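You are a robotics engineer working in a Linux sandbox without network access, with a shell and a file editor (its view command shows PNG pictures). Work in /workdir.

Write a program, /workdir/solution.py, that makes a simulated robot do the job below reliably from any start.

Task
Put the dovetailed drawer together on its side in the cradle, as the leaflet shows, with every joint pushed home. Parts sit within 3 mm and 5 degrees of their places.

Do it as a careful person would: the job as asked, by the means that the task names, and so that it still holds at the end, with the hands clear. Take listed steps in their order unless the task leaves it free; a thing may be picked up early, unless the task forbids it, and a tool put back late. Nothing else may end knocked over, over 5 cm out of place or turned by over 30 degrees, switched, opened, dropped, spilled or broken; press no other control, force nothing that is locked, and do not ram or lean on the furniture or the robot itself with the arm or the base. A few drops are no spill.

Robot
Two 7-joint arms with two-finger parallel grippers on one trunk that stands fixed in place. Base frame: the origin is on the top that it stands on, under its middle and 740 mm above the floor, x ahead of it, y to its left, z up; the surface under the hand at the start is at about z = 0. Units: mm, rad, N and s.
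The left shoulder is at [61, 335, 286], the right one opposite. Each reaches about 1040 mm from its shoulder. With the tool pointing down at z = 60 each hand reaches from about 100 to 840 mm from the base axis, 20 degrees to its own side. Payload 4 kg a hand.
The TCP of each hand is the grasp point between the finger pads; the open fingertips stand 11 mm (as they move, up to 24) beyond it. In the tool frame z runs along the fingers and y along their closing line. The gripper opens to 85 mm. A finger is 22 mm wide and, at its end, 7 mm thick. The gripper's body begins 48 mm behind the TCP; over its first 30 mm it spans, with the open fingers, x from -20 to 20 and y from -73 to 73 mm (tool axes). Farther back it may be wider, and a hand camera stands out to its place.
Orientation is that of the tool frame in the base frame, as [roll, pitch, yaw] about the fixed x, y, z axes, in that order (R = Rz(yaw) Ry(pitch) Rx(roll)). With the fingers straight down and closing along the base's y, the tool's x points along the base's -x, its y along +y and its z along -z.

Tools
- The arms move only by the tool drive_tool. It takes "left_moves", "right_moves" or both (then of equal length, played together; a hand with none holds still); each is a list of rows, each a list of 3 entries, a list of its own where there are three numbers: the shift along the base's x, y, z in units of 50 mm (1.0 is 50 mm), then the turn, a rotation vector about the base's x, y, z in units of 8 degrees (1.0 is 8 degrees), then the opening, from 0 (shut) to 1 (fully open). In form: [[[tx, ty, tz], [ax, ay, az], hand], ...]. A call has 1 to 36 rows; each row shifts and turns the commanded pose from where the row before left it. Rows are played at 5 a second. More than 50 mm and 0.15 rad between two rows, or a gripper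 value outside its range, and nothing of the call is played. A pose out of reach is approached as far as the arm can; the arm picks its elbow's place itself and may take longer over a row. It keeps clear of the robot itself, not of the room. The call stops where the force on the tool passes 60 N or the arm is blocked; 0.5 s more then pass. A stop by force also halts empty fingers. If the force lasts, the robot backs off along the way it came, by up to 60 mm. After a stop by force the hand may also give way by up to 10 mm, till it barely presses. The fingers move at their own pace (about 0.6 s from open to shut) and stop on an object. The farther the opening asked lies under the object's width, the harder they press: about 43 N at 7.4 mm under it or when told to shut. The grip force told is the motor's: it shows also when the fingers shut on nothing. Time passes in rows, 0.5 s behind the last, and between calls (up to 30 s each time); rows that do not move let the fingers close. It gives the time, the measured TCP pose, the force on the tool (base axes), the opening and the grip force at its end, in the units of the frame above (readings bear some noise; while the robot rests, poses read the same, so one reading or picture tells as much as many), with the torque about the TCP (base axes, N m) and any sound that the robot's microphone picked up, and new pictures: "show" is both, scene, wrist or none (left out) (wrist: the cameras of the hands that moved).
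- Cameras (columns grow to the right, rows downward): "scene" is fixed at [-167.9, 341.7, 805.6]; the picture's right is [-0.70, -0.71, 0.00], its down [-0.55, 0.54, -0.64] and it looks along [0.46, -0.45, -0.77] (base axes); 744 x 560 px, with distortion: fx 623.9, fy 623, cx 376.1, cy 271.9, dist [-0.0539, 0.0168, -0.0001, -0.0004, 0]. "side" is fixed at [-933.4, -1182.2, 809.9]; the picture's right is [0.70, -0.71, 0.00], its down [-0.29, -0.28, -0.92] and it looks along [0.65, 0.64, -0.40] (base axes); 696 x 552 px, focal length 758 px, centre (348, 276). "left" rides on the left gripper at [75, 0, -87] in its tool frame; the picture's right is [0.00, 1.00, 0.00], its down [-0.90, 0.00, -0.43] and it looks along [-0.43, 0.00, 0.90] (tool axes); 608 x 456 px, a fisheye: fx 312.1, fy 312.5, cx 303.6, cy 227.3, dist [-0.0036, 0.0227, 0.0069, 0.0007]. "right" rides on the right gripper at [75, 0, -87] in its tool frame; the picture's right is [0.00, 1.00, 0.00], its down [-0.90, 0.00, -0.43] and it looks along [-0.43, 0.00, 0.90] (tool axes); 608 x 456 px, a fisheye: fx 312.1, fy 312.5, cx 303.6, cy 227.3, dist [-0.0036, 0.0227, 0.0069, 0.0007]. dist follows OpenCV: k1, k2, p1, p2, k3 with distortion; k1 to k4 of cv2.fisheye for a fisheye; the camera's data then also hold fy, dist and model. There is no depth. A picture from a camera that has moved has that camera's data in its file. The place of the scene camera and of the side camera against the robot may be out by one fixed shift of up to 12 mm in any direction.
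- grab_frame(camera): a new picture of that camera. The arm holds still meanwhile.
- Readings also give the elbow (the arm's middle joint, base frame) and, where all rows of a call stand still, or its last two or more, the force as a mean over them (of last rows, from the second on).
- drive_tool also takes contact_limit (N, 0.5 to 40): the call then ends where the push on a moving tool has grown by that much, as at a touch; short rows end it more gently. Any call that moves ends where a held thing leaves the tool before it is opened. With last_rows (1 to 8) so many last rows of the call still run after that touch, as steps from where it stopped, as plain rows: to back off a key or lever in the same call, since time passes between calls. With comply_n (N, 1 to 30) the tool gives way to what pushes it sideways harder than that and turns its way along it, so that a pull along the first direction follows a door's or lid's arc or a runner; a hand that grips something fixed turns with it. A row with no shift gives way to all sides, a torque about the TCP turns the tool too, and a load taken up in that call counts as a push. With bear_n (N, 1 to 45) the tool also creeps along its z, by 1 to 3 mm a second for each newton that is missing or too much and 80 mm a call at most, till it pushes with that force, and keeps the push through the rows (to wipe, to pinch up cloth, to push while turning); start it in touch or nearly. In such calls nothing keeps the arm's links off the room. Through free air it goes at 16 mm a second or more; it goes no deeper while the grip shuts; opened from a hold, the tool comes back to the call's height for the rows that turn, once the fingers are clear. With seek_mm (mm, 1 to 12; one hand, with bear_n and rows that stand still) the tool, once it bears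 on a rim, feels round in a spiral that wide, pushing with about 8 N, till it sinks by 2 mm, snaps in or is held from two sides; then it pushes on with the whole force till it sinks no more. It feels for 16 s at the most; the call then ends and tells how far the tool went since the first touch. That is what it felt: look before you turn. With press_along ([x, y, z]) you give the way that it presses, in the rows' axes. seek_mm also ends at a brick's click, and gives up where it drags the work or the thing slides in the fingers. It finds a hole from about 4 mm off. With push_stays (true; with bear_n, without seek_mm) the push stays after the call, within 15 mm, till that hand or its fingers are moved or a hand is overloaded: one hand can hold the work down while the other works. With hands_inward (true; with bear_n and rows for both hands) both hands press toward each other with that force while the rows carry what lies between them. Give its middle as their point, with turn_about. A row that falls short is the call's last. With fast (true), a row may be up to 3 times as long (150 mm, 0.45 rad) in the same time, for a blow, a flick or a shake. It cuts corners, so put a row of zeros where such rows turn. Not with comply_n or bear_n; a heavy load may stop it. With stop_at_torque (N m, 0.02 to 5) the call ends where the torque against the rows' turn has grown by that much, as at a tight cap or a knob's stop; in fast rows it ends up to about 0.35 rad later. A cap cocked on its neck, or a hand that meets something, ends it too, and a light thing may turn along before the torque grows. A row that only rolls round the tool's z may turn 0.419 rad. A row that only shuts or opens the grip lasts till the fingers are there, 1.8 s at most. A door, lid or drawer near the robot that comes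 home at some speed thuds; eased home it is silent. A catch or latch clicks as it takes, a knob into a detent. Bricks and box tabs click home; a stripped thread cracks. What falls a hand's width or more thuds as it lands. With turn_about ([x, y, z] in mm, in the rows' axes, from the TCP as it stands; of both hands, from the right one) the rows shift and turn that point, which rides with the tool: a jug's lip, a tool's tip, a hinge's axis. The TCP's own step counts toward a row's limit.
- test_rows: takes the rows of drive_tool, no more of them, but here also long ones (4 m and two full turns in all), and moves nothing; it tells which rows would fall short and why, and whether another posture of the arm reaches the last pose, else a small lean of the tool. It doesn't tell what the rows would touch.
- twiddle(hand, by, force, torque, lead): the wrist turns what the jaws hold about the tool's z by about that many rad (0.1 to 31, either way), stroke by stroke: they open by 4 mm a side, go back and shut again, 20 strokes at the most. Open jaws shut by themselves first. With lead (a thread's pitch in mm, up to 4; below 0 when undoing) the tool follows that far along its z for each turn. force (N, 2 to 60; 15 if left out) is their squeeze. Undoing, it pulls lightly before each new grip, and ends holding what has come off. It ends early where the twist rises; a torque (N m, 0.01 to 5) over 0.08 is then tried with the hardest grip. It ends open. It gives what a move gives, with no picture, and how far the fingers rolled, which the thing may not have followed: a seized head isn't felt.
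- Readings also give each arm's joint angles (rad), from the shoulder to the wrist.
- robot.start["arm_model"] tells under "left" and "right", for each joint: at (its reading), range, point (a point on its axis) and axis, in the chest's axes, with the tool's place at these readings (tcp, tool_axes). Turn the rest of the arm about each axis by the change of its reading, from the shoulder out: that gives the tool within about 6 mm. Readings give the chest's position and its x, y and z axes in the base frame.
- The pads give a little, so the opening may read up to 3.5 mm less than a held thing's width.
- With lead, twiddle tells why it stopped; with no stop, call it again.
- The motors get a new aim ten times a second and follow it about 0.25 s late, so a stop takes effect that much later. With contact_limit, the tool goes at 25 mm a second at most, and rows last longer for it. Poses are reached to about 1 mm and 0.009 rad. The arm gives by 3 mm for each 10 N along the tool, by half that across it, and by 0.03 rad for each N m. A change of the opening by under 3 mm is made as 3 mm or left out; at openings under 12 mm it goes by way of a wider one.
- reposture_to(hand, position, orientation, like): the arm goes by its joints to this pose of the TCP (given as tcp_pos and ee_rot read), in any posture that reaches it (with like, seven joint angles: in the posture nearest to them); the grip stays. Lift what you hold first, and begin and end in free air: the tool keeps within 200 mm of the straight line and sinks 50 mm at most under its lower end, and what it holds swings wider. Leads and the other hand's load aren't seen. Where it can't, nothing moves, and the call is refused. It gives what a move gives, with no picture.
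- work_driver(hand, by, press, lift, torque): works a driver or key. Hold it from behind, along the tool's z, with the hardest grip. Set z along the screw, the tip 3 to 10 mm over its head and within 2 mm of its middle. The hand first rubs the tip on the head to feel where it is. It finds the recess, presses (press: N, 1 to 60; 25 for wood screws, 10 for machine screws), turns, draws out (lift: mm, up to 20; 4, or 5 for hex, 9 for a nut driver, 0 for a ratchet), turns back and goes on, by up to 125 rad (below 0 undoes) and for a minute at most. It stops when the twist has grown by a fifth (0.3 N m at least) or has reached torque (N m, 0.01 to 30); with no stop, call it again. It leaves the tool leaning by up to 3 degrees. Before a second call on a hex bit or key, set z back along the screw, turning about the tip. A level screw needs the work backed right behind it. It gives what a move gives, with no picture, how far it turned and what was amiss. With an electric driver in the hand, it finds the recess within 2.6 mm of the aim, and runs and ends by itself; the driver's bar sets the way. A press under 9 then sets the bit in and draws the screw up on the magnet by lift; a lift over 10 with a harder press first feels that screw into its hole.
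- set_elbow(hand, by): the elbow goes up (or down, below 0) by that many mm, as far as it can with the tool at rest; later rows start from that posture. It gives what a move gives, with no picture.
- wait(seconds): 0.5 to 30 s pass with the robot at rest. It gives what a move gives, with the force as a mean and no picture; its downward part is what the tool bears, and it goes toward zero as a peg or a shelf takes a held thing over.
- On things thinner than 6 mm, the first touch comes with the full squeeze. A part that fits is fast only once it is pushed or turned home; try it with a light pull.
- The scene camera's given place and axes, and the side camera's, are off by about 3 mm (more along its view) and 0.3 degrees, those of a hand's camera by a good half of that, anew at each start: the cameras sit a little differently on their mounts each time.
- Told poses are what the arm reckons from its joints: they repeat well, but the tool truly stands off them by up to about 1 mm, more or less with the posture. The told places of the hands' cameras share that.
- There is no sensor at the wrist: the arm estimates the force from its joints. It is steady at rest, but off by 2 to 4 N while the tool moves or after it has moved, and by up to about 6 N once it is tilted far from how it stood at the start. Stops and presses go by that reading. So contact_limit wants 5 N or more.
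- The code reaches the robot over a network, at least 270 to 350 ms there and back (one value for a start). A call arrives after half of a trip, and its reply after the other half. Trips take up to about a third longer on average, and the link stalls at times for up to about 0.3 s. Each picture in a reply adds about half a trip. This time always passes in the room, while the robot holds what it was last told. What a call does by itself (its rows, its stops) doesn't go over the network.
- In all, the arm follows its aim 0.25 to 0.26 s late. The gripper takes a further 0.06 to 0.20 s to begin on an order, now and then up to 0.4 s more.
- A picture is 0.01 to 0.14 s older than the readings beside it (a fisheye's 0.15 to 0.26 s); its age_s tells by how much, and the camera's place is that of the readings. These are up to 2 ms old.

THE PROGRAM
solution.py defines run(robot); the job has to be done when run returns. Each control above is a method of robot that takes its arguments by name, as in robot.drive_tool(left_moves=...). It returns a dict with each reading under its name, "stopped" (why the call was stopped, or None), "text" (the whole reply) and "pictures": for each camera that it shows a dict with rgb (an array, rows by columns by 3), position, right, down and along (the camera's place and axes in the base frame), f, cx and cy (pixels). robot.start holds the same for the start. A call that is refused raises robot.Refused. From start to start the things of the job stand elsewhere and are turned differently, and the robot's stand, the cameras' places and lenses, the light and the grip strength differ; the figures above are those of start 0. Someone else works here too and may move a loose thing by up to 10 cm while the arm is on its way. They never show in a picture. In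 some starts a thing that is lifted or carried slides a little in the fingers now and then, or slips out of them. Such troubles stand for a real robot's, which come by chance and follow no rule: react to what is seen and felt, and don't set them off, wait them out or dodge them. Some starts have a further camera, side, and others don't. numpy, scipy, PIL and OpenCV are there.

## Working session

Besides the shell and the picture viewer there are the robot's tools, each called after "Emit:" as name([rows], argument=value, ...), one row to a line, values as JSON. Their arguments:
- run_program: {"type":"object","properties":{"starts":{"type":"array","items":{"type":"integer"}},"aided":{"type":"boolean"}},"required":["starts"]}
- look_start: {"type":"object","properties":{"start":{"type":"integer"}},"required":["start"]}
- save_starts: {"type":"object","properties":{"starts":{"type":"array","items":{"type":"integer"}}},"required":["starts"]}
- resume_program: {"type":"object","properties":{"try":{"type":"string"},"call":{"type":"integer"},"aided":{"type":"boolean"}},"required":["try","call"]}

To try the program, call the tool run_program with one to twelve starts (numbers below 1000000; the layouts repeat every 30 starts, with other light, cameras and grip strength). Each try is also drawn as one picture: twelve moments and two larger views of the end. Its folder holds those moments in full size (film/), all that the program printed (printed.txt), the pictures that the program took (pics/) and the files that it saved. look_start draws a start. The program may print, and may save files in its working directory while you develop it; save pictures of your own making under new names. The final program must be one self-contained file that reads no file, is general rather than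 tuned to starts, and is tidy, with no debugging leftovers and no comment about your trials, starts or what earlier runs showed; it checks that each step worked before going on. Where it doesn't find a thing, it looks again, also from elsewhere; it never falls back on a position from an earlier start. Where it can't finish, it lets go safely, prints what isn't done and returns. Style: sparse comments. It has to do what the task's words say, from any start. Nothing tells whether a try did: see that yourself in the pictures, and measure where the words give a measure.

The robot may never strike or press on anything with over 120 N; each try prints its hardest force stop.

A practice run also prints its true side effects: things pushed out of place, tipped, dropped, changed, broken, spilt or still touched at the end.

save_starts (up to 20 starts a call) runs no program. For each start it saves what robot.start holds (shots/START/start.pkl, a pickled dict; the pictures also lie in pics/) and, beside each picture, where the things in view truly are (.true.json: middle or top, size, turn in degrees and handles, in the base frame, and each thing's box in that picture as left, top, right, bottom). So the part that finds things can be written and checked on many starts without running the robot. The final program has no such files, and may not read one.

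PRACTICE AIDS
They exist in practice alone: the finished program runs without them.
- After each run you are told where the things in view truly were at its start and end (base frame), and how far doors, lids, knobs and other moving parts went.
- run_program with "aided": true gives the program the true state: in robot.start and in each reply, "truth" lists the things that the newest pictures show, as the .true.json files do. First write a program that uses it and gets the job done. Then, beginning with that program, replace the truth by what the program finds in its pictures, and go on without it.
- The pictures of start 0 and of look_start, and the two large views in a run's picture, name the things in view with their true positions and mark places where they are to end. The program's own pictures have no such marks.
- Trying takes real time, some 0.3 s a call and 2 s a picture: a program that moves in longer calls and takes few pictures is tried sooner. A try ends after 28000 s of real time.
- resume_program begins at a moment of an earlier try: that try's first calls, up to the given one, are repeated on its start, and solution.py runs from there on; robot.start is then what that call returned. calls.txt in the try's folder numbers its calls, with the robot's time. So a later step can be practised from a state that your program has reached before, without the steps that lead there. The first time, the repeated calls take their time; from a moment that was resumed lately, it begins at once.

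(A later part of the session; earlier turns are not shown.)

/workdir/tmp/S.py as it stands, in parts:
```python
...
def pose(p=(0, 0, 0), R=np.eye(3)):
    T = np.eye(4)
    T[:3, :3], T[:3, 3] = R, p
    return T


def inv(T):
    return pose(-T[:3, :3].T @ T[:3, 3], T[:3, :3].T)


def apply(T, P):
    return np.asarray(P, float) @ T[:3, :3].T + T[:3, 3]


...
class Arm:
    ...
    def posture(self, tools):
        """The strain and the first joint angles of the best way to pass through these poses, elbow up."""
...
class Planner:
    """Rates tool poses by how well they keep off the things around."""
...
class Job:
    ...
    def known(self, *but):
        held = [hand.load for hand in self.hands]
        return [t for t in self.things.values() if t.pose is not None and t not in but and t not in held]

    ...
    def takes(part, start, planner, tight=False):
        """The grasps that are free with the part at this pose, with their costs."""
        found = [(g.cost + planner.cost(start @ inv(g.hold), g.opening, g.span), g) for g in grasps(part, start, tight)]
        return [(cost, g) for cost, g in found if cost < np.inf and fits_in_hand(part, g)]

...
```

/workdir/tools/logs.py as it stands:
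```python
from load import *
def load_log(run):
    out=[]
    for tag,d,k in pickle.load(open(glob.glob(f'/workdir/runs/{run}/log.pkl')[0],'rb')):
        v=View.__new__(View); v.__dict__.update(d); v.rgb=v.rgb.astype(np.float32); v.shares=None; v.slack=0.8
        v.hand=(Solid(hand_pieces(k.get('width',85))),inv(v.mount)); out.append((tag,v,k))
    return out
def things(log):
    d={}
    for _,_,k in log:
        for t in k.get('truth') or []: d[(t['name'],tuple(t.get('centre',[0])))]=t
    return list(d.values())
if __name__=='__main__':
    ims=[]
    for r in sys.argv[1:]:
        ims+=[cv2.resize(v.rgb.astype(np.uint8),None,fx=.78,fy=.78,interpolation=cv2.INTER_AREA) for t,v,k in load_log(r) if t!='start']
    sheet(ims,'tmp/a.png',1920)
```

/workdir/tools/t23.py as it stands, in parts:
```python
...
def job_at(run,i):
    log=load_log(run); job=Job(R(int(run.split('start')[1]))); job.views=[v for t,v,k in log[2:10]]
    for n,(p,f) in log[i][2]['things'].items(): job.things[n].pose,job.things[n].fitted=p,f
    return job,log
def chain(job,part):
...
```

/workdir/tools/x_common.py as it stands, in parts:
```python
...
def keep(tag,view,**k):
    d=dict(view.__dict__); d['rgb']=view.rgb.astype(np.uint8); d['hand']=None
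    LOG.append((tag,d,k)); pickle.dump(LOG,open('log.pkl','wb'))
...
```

Emit:
resume_program(try="045_start1006", call=293, aided=true)

```text
start 1006: the program ran to its end; ended at 1577 s after 139 calls; force stops 0; side effects: none; picture: runs/047_start1006/film.png
truly, at the start (base frame, mm): drawer front middle [119.0, 47.0, 60.0], turned -106.0 degrees; drawer back middle [319.0, 188.0, 68.0], turned -22.0 degrees; drawer bottom middle [227.0, -204.0, 60.0], turned -12.0 degrees; divider middle [226.0, 225.0, 60.0], turned -22.0 degrees; divider middle [272.0, 206.0, 60.0], turned -22.0 degrees; upper drawer side middle [273.0, -422.0, 16.0], turned 51.0 degrees; drawer leaflet middle [580.0, -138.0, 133.0], turned -88.0 degrees; carton leaflet middle [581.0, 305.0, 133.0], turned 90.0 degrees; slim diamond middle [420.0, 325.0, 10.0], turned -83.0 degrees; lower drawer side middle [270.0, -30.0, 15.0], turned -90.0 degrees; panel block middle [227.0, -206.0, 15.0], turned -102.0 degrees; slim diamond middle [420.0, 420.0, 10.0], turned -99.0 degrees; slim diamond middle [325.0, 372.0, 10.0], turned -86.0 degrees; slotted block middle [249.0, 216.0, 15.0], turned -22.0 degrees; board rest middle [231.0, -340.0, 7.0], turned -103.0 degrees; slim diamond middle [230.0, 325.0, 10.0], turned -96.0 degrees
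truly, at the end (base frame, mm): drawer front middle [270.0, 68.0, 69.0], turned -90.0 degrees; drawer back middle [271.0, -121.0, 69.0], turned -90.0 degrees; drawer bottom middle [290.0, -32.0, 69.0], turned -90.0 degrees; divider middle [265.0, -59.0, 69.0], turned -90.0 degrees; divider middle [265.0, -3.0, 69.0], turned -90.0 degrees; upper drawer side middle [271.0, -31.0, 123.0], turned -90.0 degrees; slim diamond middle [230.0, 420.0, 10.0], turned -82.0 degrees; slim diamond middle [325.0, 372.0, 10.0], turned -86.0 degrees; slim diamond middle [420.0, 420.0, 10.0], turned -99.0 degrees; slim diamond middle [230.0, 325.0, 10.0], turned -96.0 degrees; ten-sided frame middle [285.0, 600.0, 12.0], turned -90.0 degrees; slim diamond middle [420.0, 325.0, 10.0], turned -83.0 degrees; board rest middle [232.0, -341.0, 7.0], turned -104.0 degrees; slotted block middle [249.0, 216.0, 15.0], turned -22.0 degrees; carton leaflet middle [581.0, 305.0, 133.0], turned 90.0 degrees
The first divider stands askew; setting it right.
Setback: the upper side slipped out of the fingers.
The drawer is together.
fitted [1, 1, 1, 1, 1, 1] calls 139 views 43
```

```bash
cd /workdir; export OMP_NUM_THREADS=1 OPENBLAS_NUM_THREADS=1; grep -E "plan|SETB|FORCED|met |grip|down|accept front" runs/045_start1005/notes.txt | sed 's/\.[0-9][0-9]\([] ]\)/\1/g' | cut -c1-150 | head -40;  cat > tools/t55.py <<'E'
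from t23 import *
job,log=job_at('045_start1005',10)
part=job.things['front']; keep=part.pose; print(keep)
o=Planner.outside
for name,f in (('none',lambda s,P:0),('new',o)):
    Planner.outside=f; print(name); part.pose=keep; chain(job,part)
part.pose=keep
pl=Planner(part,job.known(part),0)
for c,g in sorted(job.takes(part,keep,pl),key=lambda t:t[0])[:40]:
    T=keep@inv(g.hold); ap=T@pose(-100*Z)
    print('%.1f'%c,int(g.span),T[:3,3].round(),T[:3,2],T[:3,0],[h.arm.posture([ap,T])[0]<np.inf for h in job.hands],apply(ap,-309*Z).round())
E
python tools/t55.py
```

```text
#19 v9 accept front ok=True fit=q0 c0 m0 n1759 pose=[178 -74 22 | -651 -1479 709]
#19 v9 plan front hand=right span=50 direct=False start=[178 -74 21 | 0 -0 40] end=[166 56 22 | -0 -0 -1008]
#23 v10 accept front ok=True fit=q0 c0 m0 n576 pose=[179 -74 23 | -651 -1473 712]
#24 v11 accept front ok=True fit=q0 c0 m0 n1143 pose=[179 -74 22 | -654 -1474 713]
#27 v11 grip front width=44 squeeze=31 force=[-1.4  0.1  0.4]
#33 v12 down front off=[-4 5 0 | 5 6 -2] f=[0.  0.  2.5]
#44 v15 accept front ok=True fit=q0 c0 m0 n1614 pose=[167 58 21 | -1268 -927 -100]
#44 v15 plan front hand=right span=50 direct=False start=[167 58 21 | 0 0 -1003] end=[166 56 23 | 0 0 -1003]
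#48 v16 accept front ok=True fit=q0 c0 m0 n576 pose=[167 58 22 | -1269 -926 -104]
#49 v17 accept front ok=True fit=q0 c0 m0 n1143 pose=[167 58 22 | -1270 -926 -102]
#52 v17 grip front width=44 squeeze=32 force=[0.  0.  3.8]
#56 v18 down front off=[-0 -0 0 | -2 2 -2] f=[-0.2  0.7 -0.2]
#67 v21 accept front ok=True fit=q0 c0 m0 n1614 pose=[168 58 21 | -1270 -928 -103]
#67 v21 plan front hand=right span=50 direct=False start=[168 58 21 | -1 -2 -1006] end=[166 56 23 | -1 -2 -1006]
#71 v22 accept front ok=True fit=q0 c0 m0 n576 pose=[167 57 22 | -1271 -925 -102]
#72 v23 accept front ok=True fit=q0 c0 m0 n1143 pose=[167 57 22 | -1270 -924 -102]
#75 v23 grip front width=43 squeeze=32 force=[-0.9  0.8  4.2]
#77 v23 SETBACK the front slipped out of the fingers 
#97 v34 accept front ok=True fit=q0 c0 m0 n1711 pose=[109 49 5 | 1519 472 469]
#97 v34 plan front hand=right span=56 direct=False start=[134 12 21 | 253 483 -947] end=[221 66 104 | 1079 -623 1869]
#103 v35 accept front ok=True fit=q0 c0 m0 n415 pose=[109 49 6 | 1535 482 461]
#104 v36 accept front ok=True fit=q0 c0 m0 n826 pose=[108 49 6 | 1526 477 467]
#107 v36 grip front width=56 squeeze=33 force=[-0.6  0.4  4.9]
#119 v37 down front off=[-0 -0 2 | 1 -2 -1] f=[-1.3 -1.1  0.6]
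#128 v40 accept front ok=True fit=q0 c0 m0 n1027 pose=[215 80 58 | 3030 815 -0]
#128 v40 plan front hand=left span=12 direct=False start=[215 80 108 | -4 0 526] end=[190 104 109 | -4 1 2]
#130 v41 accept front ok=True fit=q0 c0 m0 n296 pose=[215 80 59 | 3033 816 -4]
#131 v42 accept front ok=True fit=q0 c0 m0 n580 pose=[216 80 59 | 3032 815 -5]
#134 v42 grip front width=12 squeeze=32 force=[2.5 1.2 2.8]
#140 v43 down front off=[-0 -0 0 | 0 1 4] f=[1.9 0.  1.5]
#145 v46 accept front ok=True fit=q0 c0 m0 n1157 pose=[189 103 59 | 3137 -5 -2]
#145 v46 plan front hand=right span=12 direct=False start=[189 103 106 | -3 787 -5] end=[189 -273 28 | 815 -471 1968]
#149 v47 accept front ok=True fit=q0 c0 m0 n291 pose=[189 104 59 | 3140 -7 -5]
#150 v48 accept front ok=True fit=q0 c0 m0 n474 pose=[189 103 59 | 3139 -4 -1]
#153 v48 grip front width=12 squeeze=32 force=[-0.3  2.7  2. ]
#159 v49 down front off=[3 -0 0 | 1 10 -2] f=[-2.9  0.7  1.5]
#167 v52 accept front ok=True fit=q0 c0 m0 n985 pose=[165 -231 28 | -816 -1411 -813]
#167 v52 plan front hand=right span=12 direct=False start=[150 -205 46 | -276 -473 -1021] end=[199 -272 89 | 546 946 -946]
#169 v53 accept front ok=True fit=q0 c0 m0 n252 pose=[164 -230 27 | -815 -1412 -814]
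#170 v54 accept front ok=True fit=q0 c0 m0 n514 pose=[165 -232 28 | -815 -1412 -814]
[[ -0.03  -0.03  -1.   178.68]
 [  0.76   0.64  -0.04 -74.37]
 [  0.65  -0.76  -0.    22.27]
 [  0.     0.     0.     1.  ]]
none
   right span50 cost6.0 [179. -74.  22.] [ 0.  0. -1.] -> [166.  56.  23.] [ 0. -0. -1.] up [ 0.6 -0.8 -0. ] 11.3s
   left span12 cost0.0 [170.  76.  35.] [-0.83  0.07 -0.56] -> [198.  69.  47.] [ 0.25  0.43 -0.87] up [1. 0. 0.] 1.9s
   right span12 cost0.0 [175.  30.  47.] [-0.25 -0.43 -0.87] -> [398. 239.  29.] [-0.75  0.43 -0.5 ] up [0. 0. 1.] 0.5s
   left span12 cost0.0 [382. 248. 109.] [ 0.  0. -1.] -> [319.  59. 120.] [-0.  0. -1.] up [-0.  0.  1.] 0.1s
new
   right span50 cost6.0 [179. -74.  22.] [ 0.  0. -1.] -> [166.  80.  23.] [ 0.  0. -1.] up [ 0.6 -0.8 -0. ] 15.7s
   right span50 cost6.0 [166.  80.  23.] [ 0.  0. -1.] -> [166.  80.  23.] [ 0.  0. -1.] up [ 0.6 -0.8 -0. ] 6.9s
   right span50 cost6.0 [166.  80.  23.] [ 0.  0. -1.] -> [166.  80.  23.] [ 0.  0. -1.] up [ 0.6 -0.8 -0. ] 6.6s
   right span50 cost6.0 [166.  80.  23.] [ 0.  0. -1.] -> [166.  80.  23.] [ 0.  0. -1.] up [ 0.6 -0.8 -0. ] 5.9s
1.6 12 [223. -59.  34.] [ 0.03 -0.76 -0.65] [-1.   -0.04 -0.  ] [False, False] [211. 254. 298.]
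1.6 12 [208. -59.  34.] [ 0.03 -0.76 -0.65] [-1.   -0.04 -0.  ] [False, False] [196. 253. 298.]
1.8 12 [208. -58.  35.] [-0.23 -0.75 -0.62] [-0.97  0.16  0.17] [False, False] [302. 247. 290.]
1.8 12 [223. -58.  35.] [-0.23 -0.75 -0.62] [-0.97  0.16  0.17] [False, np.True_] [317. 248. 290.]
1.9 12 [223. -58.  35.] [ 0.29 -0.73 -0.62] [-0.96 -0.24 -0.17] [False, False] [106. 239. 290.]
2.1 12 [148. -61.  34.] [-0.47 -0.68 -0.56] [-0.88  0.35  0.32] [np.True_, False] [341. 217. 263.]
2.1 12 [163. -61.  34.] [-0.47 -0.68 -0.56] [-0.88  0.35  0.32] [np.True_, False] [357. 218. 263.]
2.3 12 [208. -59.  34.] [ 0.03 -0.76 -0.65] [1.   0.04 0.  ] [False, False] [196. 253. 298.]
2.3 12 [223. -59.  34.] [ 0.03 -0.76 -0.65] [1.   0.04 0.  ] [False, False] [211. 254. 298.]
2.3 12 [133. -62.  34.] [-0.47 -0.68 -0.56] [-0.88  0.35  0.32] [np.True_, False] [326. 217. 263.]
2.3 12 [223. -58.  35.] [ 0.29 -0.73 -0.62] [0.96 0.24 0.17] [False, False] [106. 239. 290.]
2.3 12 [208. -58.  35.] [ 0.29 -0.73 -0.62] [0.96 0.24 0.17] [False, False] [ 90. 239. 290.]
2.3 12 [148. -61.  35.] [-0.23 -0.75 -0.62] [ 0.97 -0.16 -0.17] [False, False] [242. 245. 290.]
2.5 12 [133. -61.  35.] [-0.23 -0.75 -0.62] [ 0.97 -0.16 -0.17] [False, False] [227. 244. 290.]
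2.5 12 [148. -62.  34.] [ 0.03 -0.76 -0.65] [1.   0.04 0.  ] [False, False] [135. 251. 298.]
2.7 12 [223. -58.  34.] [ 0.53 -0.64 -0.56] [0.85 0.42 0.32] [False, False] [  8. 204. 263.]
2.7 12 [133. -62.  34.] [-0.47 -0.68 -0.56] [ 0.88 -0.35 -0.32] [np.True_, False] [326. 217. 263.]
2.8 12 [148. -61.  34.] [-0.47 -0.68 -0.56] [ 0.88 -0.35 -0.32] [np.True_, False] [341. 217. 263.]
2.9 12 [163. -61.  34.] [-0.47 -0.68 -0.56] [ 0.88 -0.35 -0.32] [np.True_, False] [357. 218. 263.]
3.1 12 [208. -59.  34.] [ 0.53 -0.64 -0.56] [0.85 0.42 0.32] [False, False] [ -7. 203. 263.]
4.7 12 [208. -58.  35.] [-0.23 -0.75 -0.62] [ 0.97 -0.16 -0.17] [False, False] [302. 247. 290.]
6.3 50 [179. -74.  23.] [-0.26 -0.01 -0.97] [-0.97 -0.04  0.26] [np.True_, np.True_] [284. -70. 418.]
6.3 50 [179. -74.  22.] [ 0.  0. -1.] [-1.   -0.04 -0.  ] [np.True_, np.True_] [179. -74. 431.]
6.4 50 [179. -74.  23.] [ 0.26  0.01 -0.97] [-0.97 -0.04 -0.26] [False, np.True_] [ 73. -79. 418.]
6.7 50 [179. -74.  22.] [ 0.  0. -1.] [1.   0.04 0.  ] [np.True_, np.True_] [179. -74. 431.]
6.9 50 [179. -74.  23.] [-0.26 -0.01 -0.97] [ 0.97  0.04 -0.26] [np.True_, np.True_] [284. -70. 418.]
6.9 50 [179. -74.  23.] [ 0.26  0.01 -0.97] [0.97 0.04 0.26] [False, np.True_] [ 73. -79. 418.]
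```

```bash
cd /workdir; ls; ls src tools; wc -l src/*.py; cat src/f_plan.py
```

```text
pics
runs
shots
solution.py
src
start0
tmp
tools
src:
a_geom.py
b_parts.py
c_fit.py
d_hand.py
e_find.py
f_plan.py
g_job.py

tools:
b.sh
base.py
bd.sh
cam.py
dbg.py
dump.py
e1.py
e2.py
e3.py
e4.py
e5.py
e6.py
final.py
list.py
load.py
logs.py
mont.py
n.sh
ov.py
resume.py
slides.py
t1.py
t10.py
t11.py
t12.py
t13.py
t14.py
t15.py
t16.py
t17.py
t18.py
t2.py
t20.py
t21.py
t22.py
t23.py
t24.py
t25.py
t26.py
t27.py
t28.py
t29.py
t3.py
t30.py
t31.py
t32.py
t33.py
t34.py
t35.py
t36.py
t37.py
t38.py
t4.py
t5.py
t50.py
t51.py
t52.py
t53.py
t54.py
t55.py
t6.py
t7.py
t8.py
t9.py
tr.py
x1.py
x2.py
x3.py
x_common.py
x_debug.py
x_drop.py
x_drop2.py
zoom.py
  142 src/a_geom.py
  109 src/b_parts.py
  129 src/c_fit.py
  203 src/d_hand.py
  312 src/e_find.py
  131 src/f_plan.py
  660 src/g_job.py
 1686 total


# ---------------------------------------------------------------- choosing grasps

def column(x, y, radius, top):
    return prism([(x + radius * np.cos(t), y + radius * np.sin(t)) for t in np.arange(10) * np.pi / 5], (0, top))


STAND = Shape([box((-60, 72), (-45, 45), (0, 105)), column(0, 0, 26, 450),
               column(61, 335, 55, 340), column(61, -335, 55, 340)], step=8)
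HEADROOM, TALL, APPROACH = 31, 280, 100


@functools.lru_cache(maxsize=None)
def hand_solid(width):
    return Solid(hand_pieces(width) + WRIST_PIECES)


class Grasp:
    """A way to hold a part: hold is its pose in the tool's frame, span its thickness between the pads;
    a part that is taken askew may roll to a narrower one."""

    def __init__(self, hold, span, narrowest, cost, play=22):
        self.hold, self.span, self.least, self.cost = hold, span, narrowest - 3.6, cost
        self.opening = int(min(85, span + play))


def grasps(part, T, tight):
    """The ways to hold a part that lies at T, with the tool coming from above; tight ones just nip an edge."""
    R, corners = T[:3, :3], apply(T, part.shape.corners if part.shape is not FRONT else BACK.corners)
    thin, wide, long = R.T[np.argsort(part.half)]
    frames = [(thin, long, 0), (thin, wide, 0), (wide, long, 0)]
    if abs(long[2]) < 0.6 and min(abs(thin[2]), abs(wide[2])) > 0.2:
        frames.append((unit(np.cross(long, Z)), long, 3))
    for (closing, along, skew), sign in itertools.product(frames + [(wide, thin, 0)], (1, -1)):
        down = sign * np.cross(closing, along)
        span, length, depth = (np.ptp(corners @ axis) for axis in (closing, along, down))
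        by_edges = part.shape is UPPER and depth < 20
        if span > 70 or down[2] > (0.1 if by_edges or tight else -0.5):
            continue
        across = (corners @ closing).max() - span / 2 - T[:3, 3] @ closing
        top = (corners @ down).min() - T[:3, 3] @ down
        pad = pad_pieces(span)[0] * (1, 0, 1)
        room = max(0, length / 2 - 14)
        bites = [depth - 2] if skew else [min(14 if tight else 33, depth - 1.5)]
        if by_edges:
            bites += [depth + 4, depth + 10]
        offsets = np.linspace(-room, room, 7) if room > 20 and not skew else [0]
        for tilt, side, offset, bite in itertools.product(np.arange(-60, 61, 15) * DEG, (1, -1), offsets, bites):
            z = turn(tilt * closing) @ down
            axes = np.array([np.cross(side * closing, z), side * closing, z]).T
            if z[2] < -0.45 and not (skew and abs(tilt) > 0.3):
                tip = (pad @ axes.T @ down).max()
                tool = pose(T[:3, 3] + across * closing + offset * along + (top + bite - tip) * down, axes)
                tool[2, 3] += np.clip(1.5 - apply(tool, np.vstack(pad_pieces(span)))[:, 2].min(), 0, 2.5)
                cost = skew + 3 * (span > 20) + max(0, 22 - bite) * (0.1 + 0.15 * abs(tilt))
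                yield Grasp(inv(tool) @ T, span, 2 * part.half.min() if skew else span, cost, 10 if tight else 22)


class Planner:
    """Rates tool poses by how well they keep off the things around."""

    def __init__(self, part, things, doubt):
        self.leeway = 85 + 20 * doubt
        self.solids = [(STAND, np.eye(4))] + [(t.shape, t.pose) for t in things]
        self.points = np.vstack([apply(T, shape.points[::2]) for shape, T in self.solids])
        outline = ConvexHull(np.vstack([self.points[:, :2], apply(part.pose, part.bounds)[:, :2]])).equations
        self.far_side = outline[outline[:, 0] > 0.5]

    def outside(self, P):
        """How far points reach beyond the things that were found; what stands there is unknown, and may be tall."""
        return (P[P[:, 2] < TALL, :2] @ self.far_side[:, :2].T + self.far_side[:, 2]).max(initial=0)

    def cost(self, tool, *widths):
        """Infinite where the hand, at one of these openings, would touch something on its last way in."""
        if tool[2, 2] > -0.45 or widths[1:] and self.cost(tool, *widths[1:]) == np.inf:
            return np.inf
        hand = hand_solid(int(widths[0]))
        corners = apply(tool, hand.corners)
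        if corners[:, 2].min() < 0.8:
            return np.inf
        P = apply(inv(tool), self.points)
        P = P[(np.abs(P[:, :2]) < 110).all(1) & (P[:, 2] < 45)]
        gap = min(hand.gaps(np.vstack([P, P + 25 * Z])).min(initial=30), *[
            shape.gaps(apply(inv(T), corners)).min() for shape, T in self.solids if len(shape.pieces) < 8])
        outside = max(self.outside(corners), self.outside(corners - APPROACH * tool[:3, 2]) - 50)
        lean = np.arccos(min(1, -tool[2, 2]))
        return np.inf if gap < 1.5 or outside > self.leeway else 4 / gap + max(0, outside - 50) / 20 + 2 * lean ** 2 + 0.3 * (1 + tool[0, 0])


def fits_in_hand(part, grasp):
    P = apply(grasp.hold, np.vstack([part.shape.points[::3], part.shape.corners]))
    return hand_solid(int(grasp.span) + 12).gaps(P).min() > 1.5 and \
        hand_solid(grasp.opening).gaps(np.vstack([P, P + 12 * Z, P + 24 * Z])).min() > 1.5


def suits_fitting(part, grasp):
    """Parts go in held from above, and those that stand on edge by their faces."""
    return abs(grasp.hold[2, 2]) > 0.85 and (grasp.span < 20 or part.shape is UPPER)


class Floor:
    """Knows how far each place on the top is from anything that stands there."""

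    def __init__(self, views, things):
        self.origin, self.step = np.array([70.0, -520.0]), 8
        cells = np.dstack(np.meshgrid(np.arange(55), np.arange(110), [0], indexing="ij")) * float(self.step) + (*self.origin, 0)
        bare = np.zeros(cells.shape[:2], bool)
        for view in views:
            uv = view.project(apply(view.from_base, cells))
            bare |= view.shows(uv) & (sample(colour_shares(view)["grey"], uv / 2) > 0.6)
        for solid, T in [(STAND, np.eye(4))] + [(t.body, t.pose) for t in things]:
            for piece in solid.pieces:
                edges = ConvexHull(apply(T, piece)[:, :2]).equations
                bare &= (cells[..., :2] @ edges[:, :2].T + edges[:, 2]).max(-1) > 0
        self.room = self.step * ndimage.distance_transform_edt(np.pad(bare, 1))[1:-1, 1:-1]
        self.spots = cells[::3, ::3].reshape(-1, 3)

    def places(self, part, R, count=4):
        """The roomiest places for a part that is turned by R, each with a cost."""
        corners = part.shape.corners @ R.T
        outline = skin((0, 0, 0), part.half, 25)[0] @ R.T
        cells = ((self.spots[:, None] + outline)[..., :2] - self.origin) / self.step
        room = ndimage.map_coordinates(self.room, np.moveaxis(cells, 2, 0), order=1).min(1)
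        costs = 60 / np.clip(room, 1, 70) + np.linalg.norm((self.spots[:, :2] - (290, 0)) * (2, 1), axis=1) / 300
        # a board's faces are best seen when they look to the sides
        costs, chosen = costs + abs(R[0, 1]), []
        for k in np.argsort(costs):
            if room[k] > 14 and len(chosen) < count and all(np.linalg.norm(self.spots[k] - self.spots[j]) > 70 for j in chosen):
                chosen.append(k)
        return [(costs[k], pose(self.spots[k] - corners[:, 2].min() * Z, R)) for k in chosen]
```

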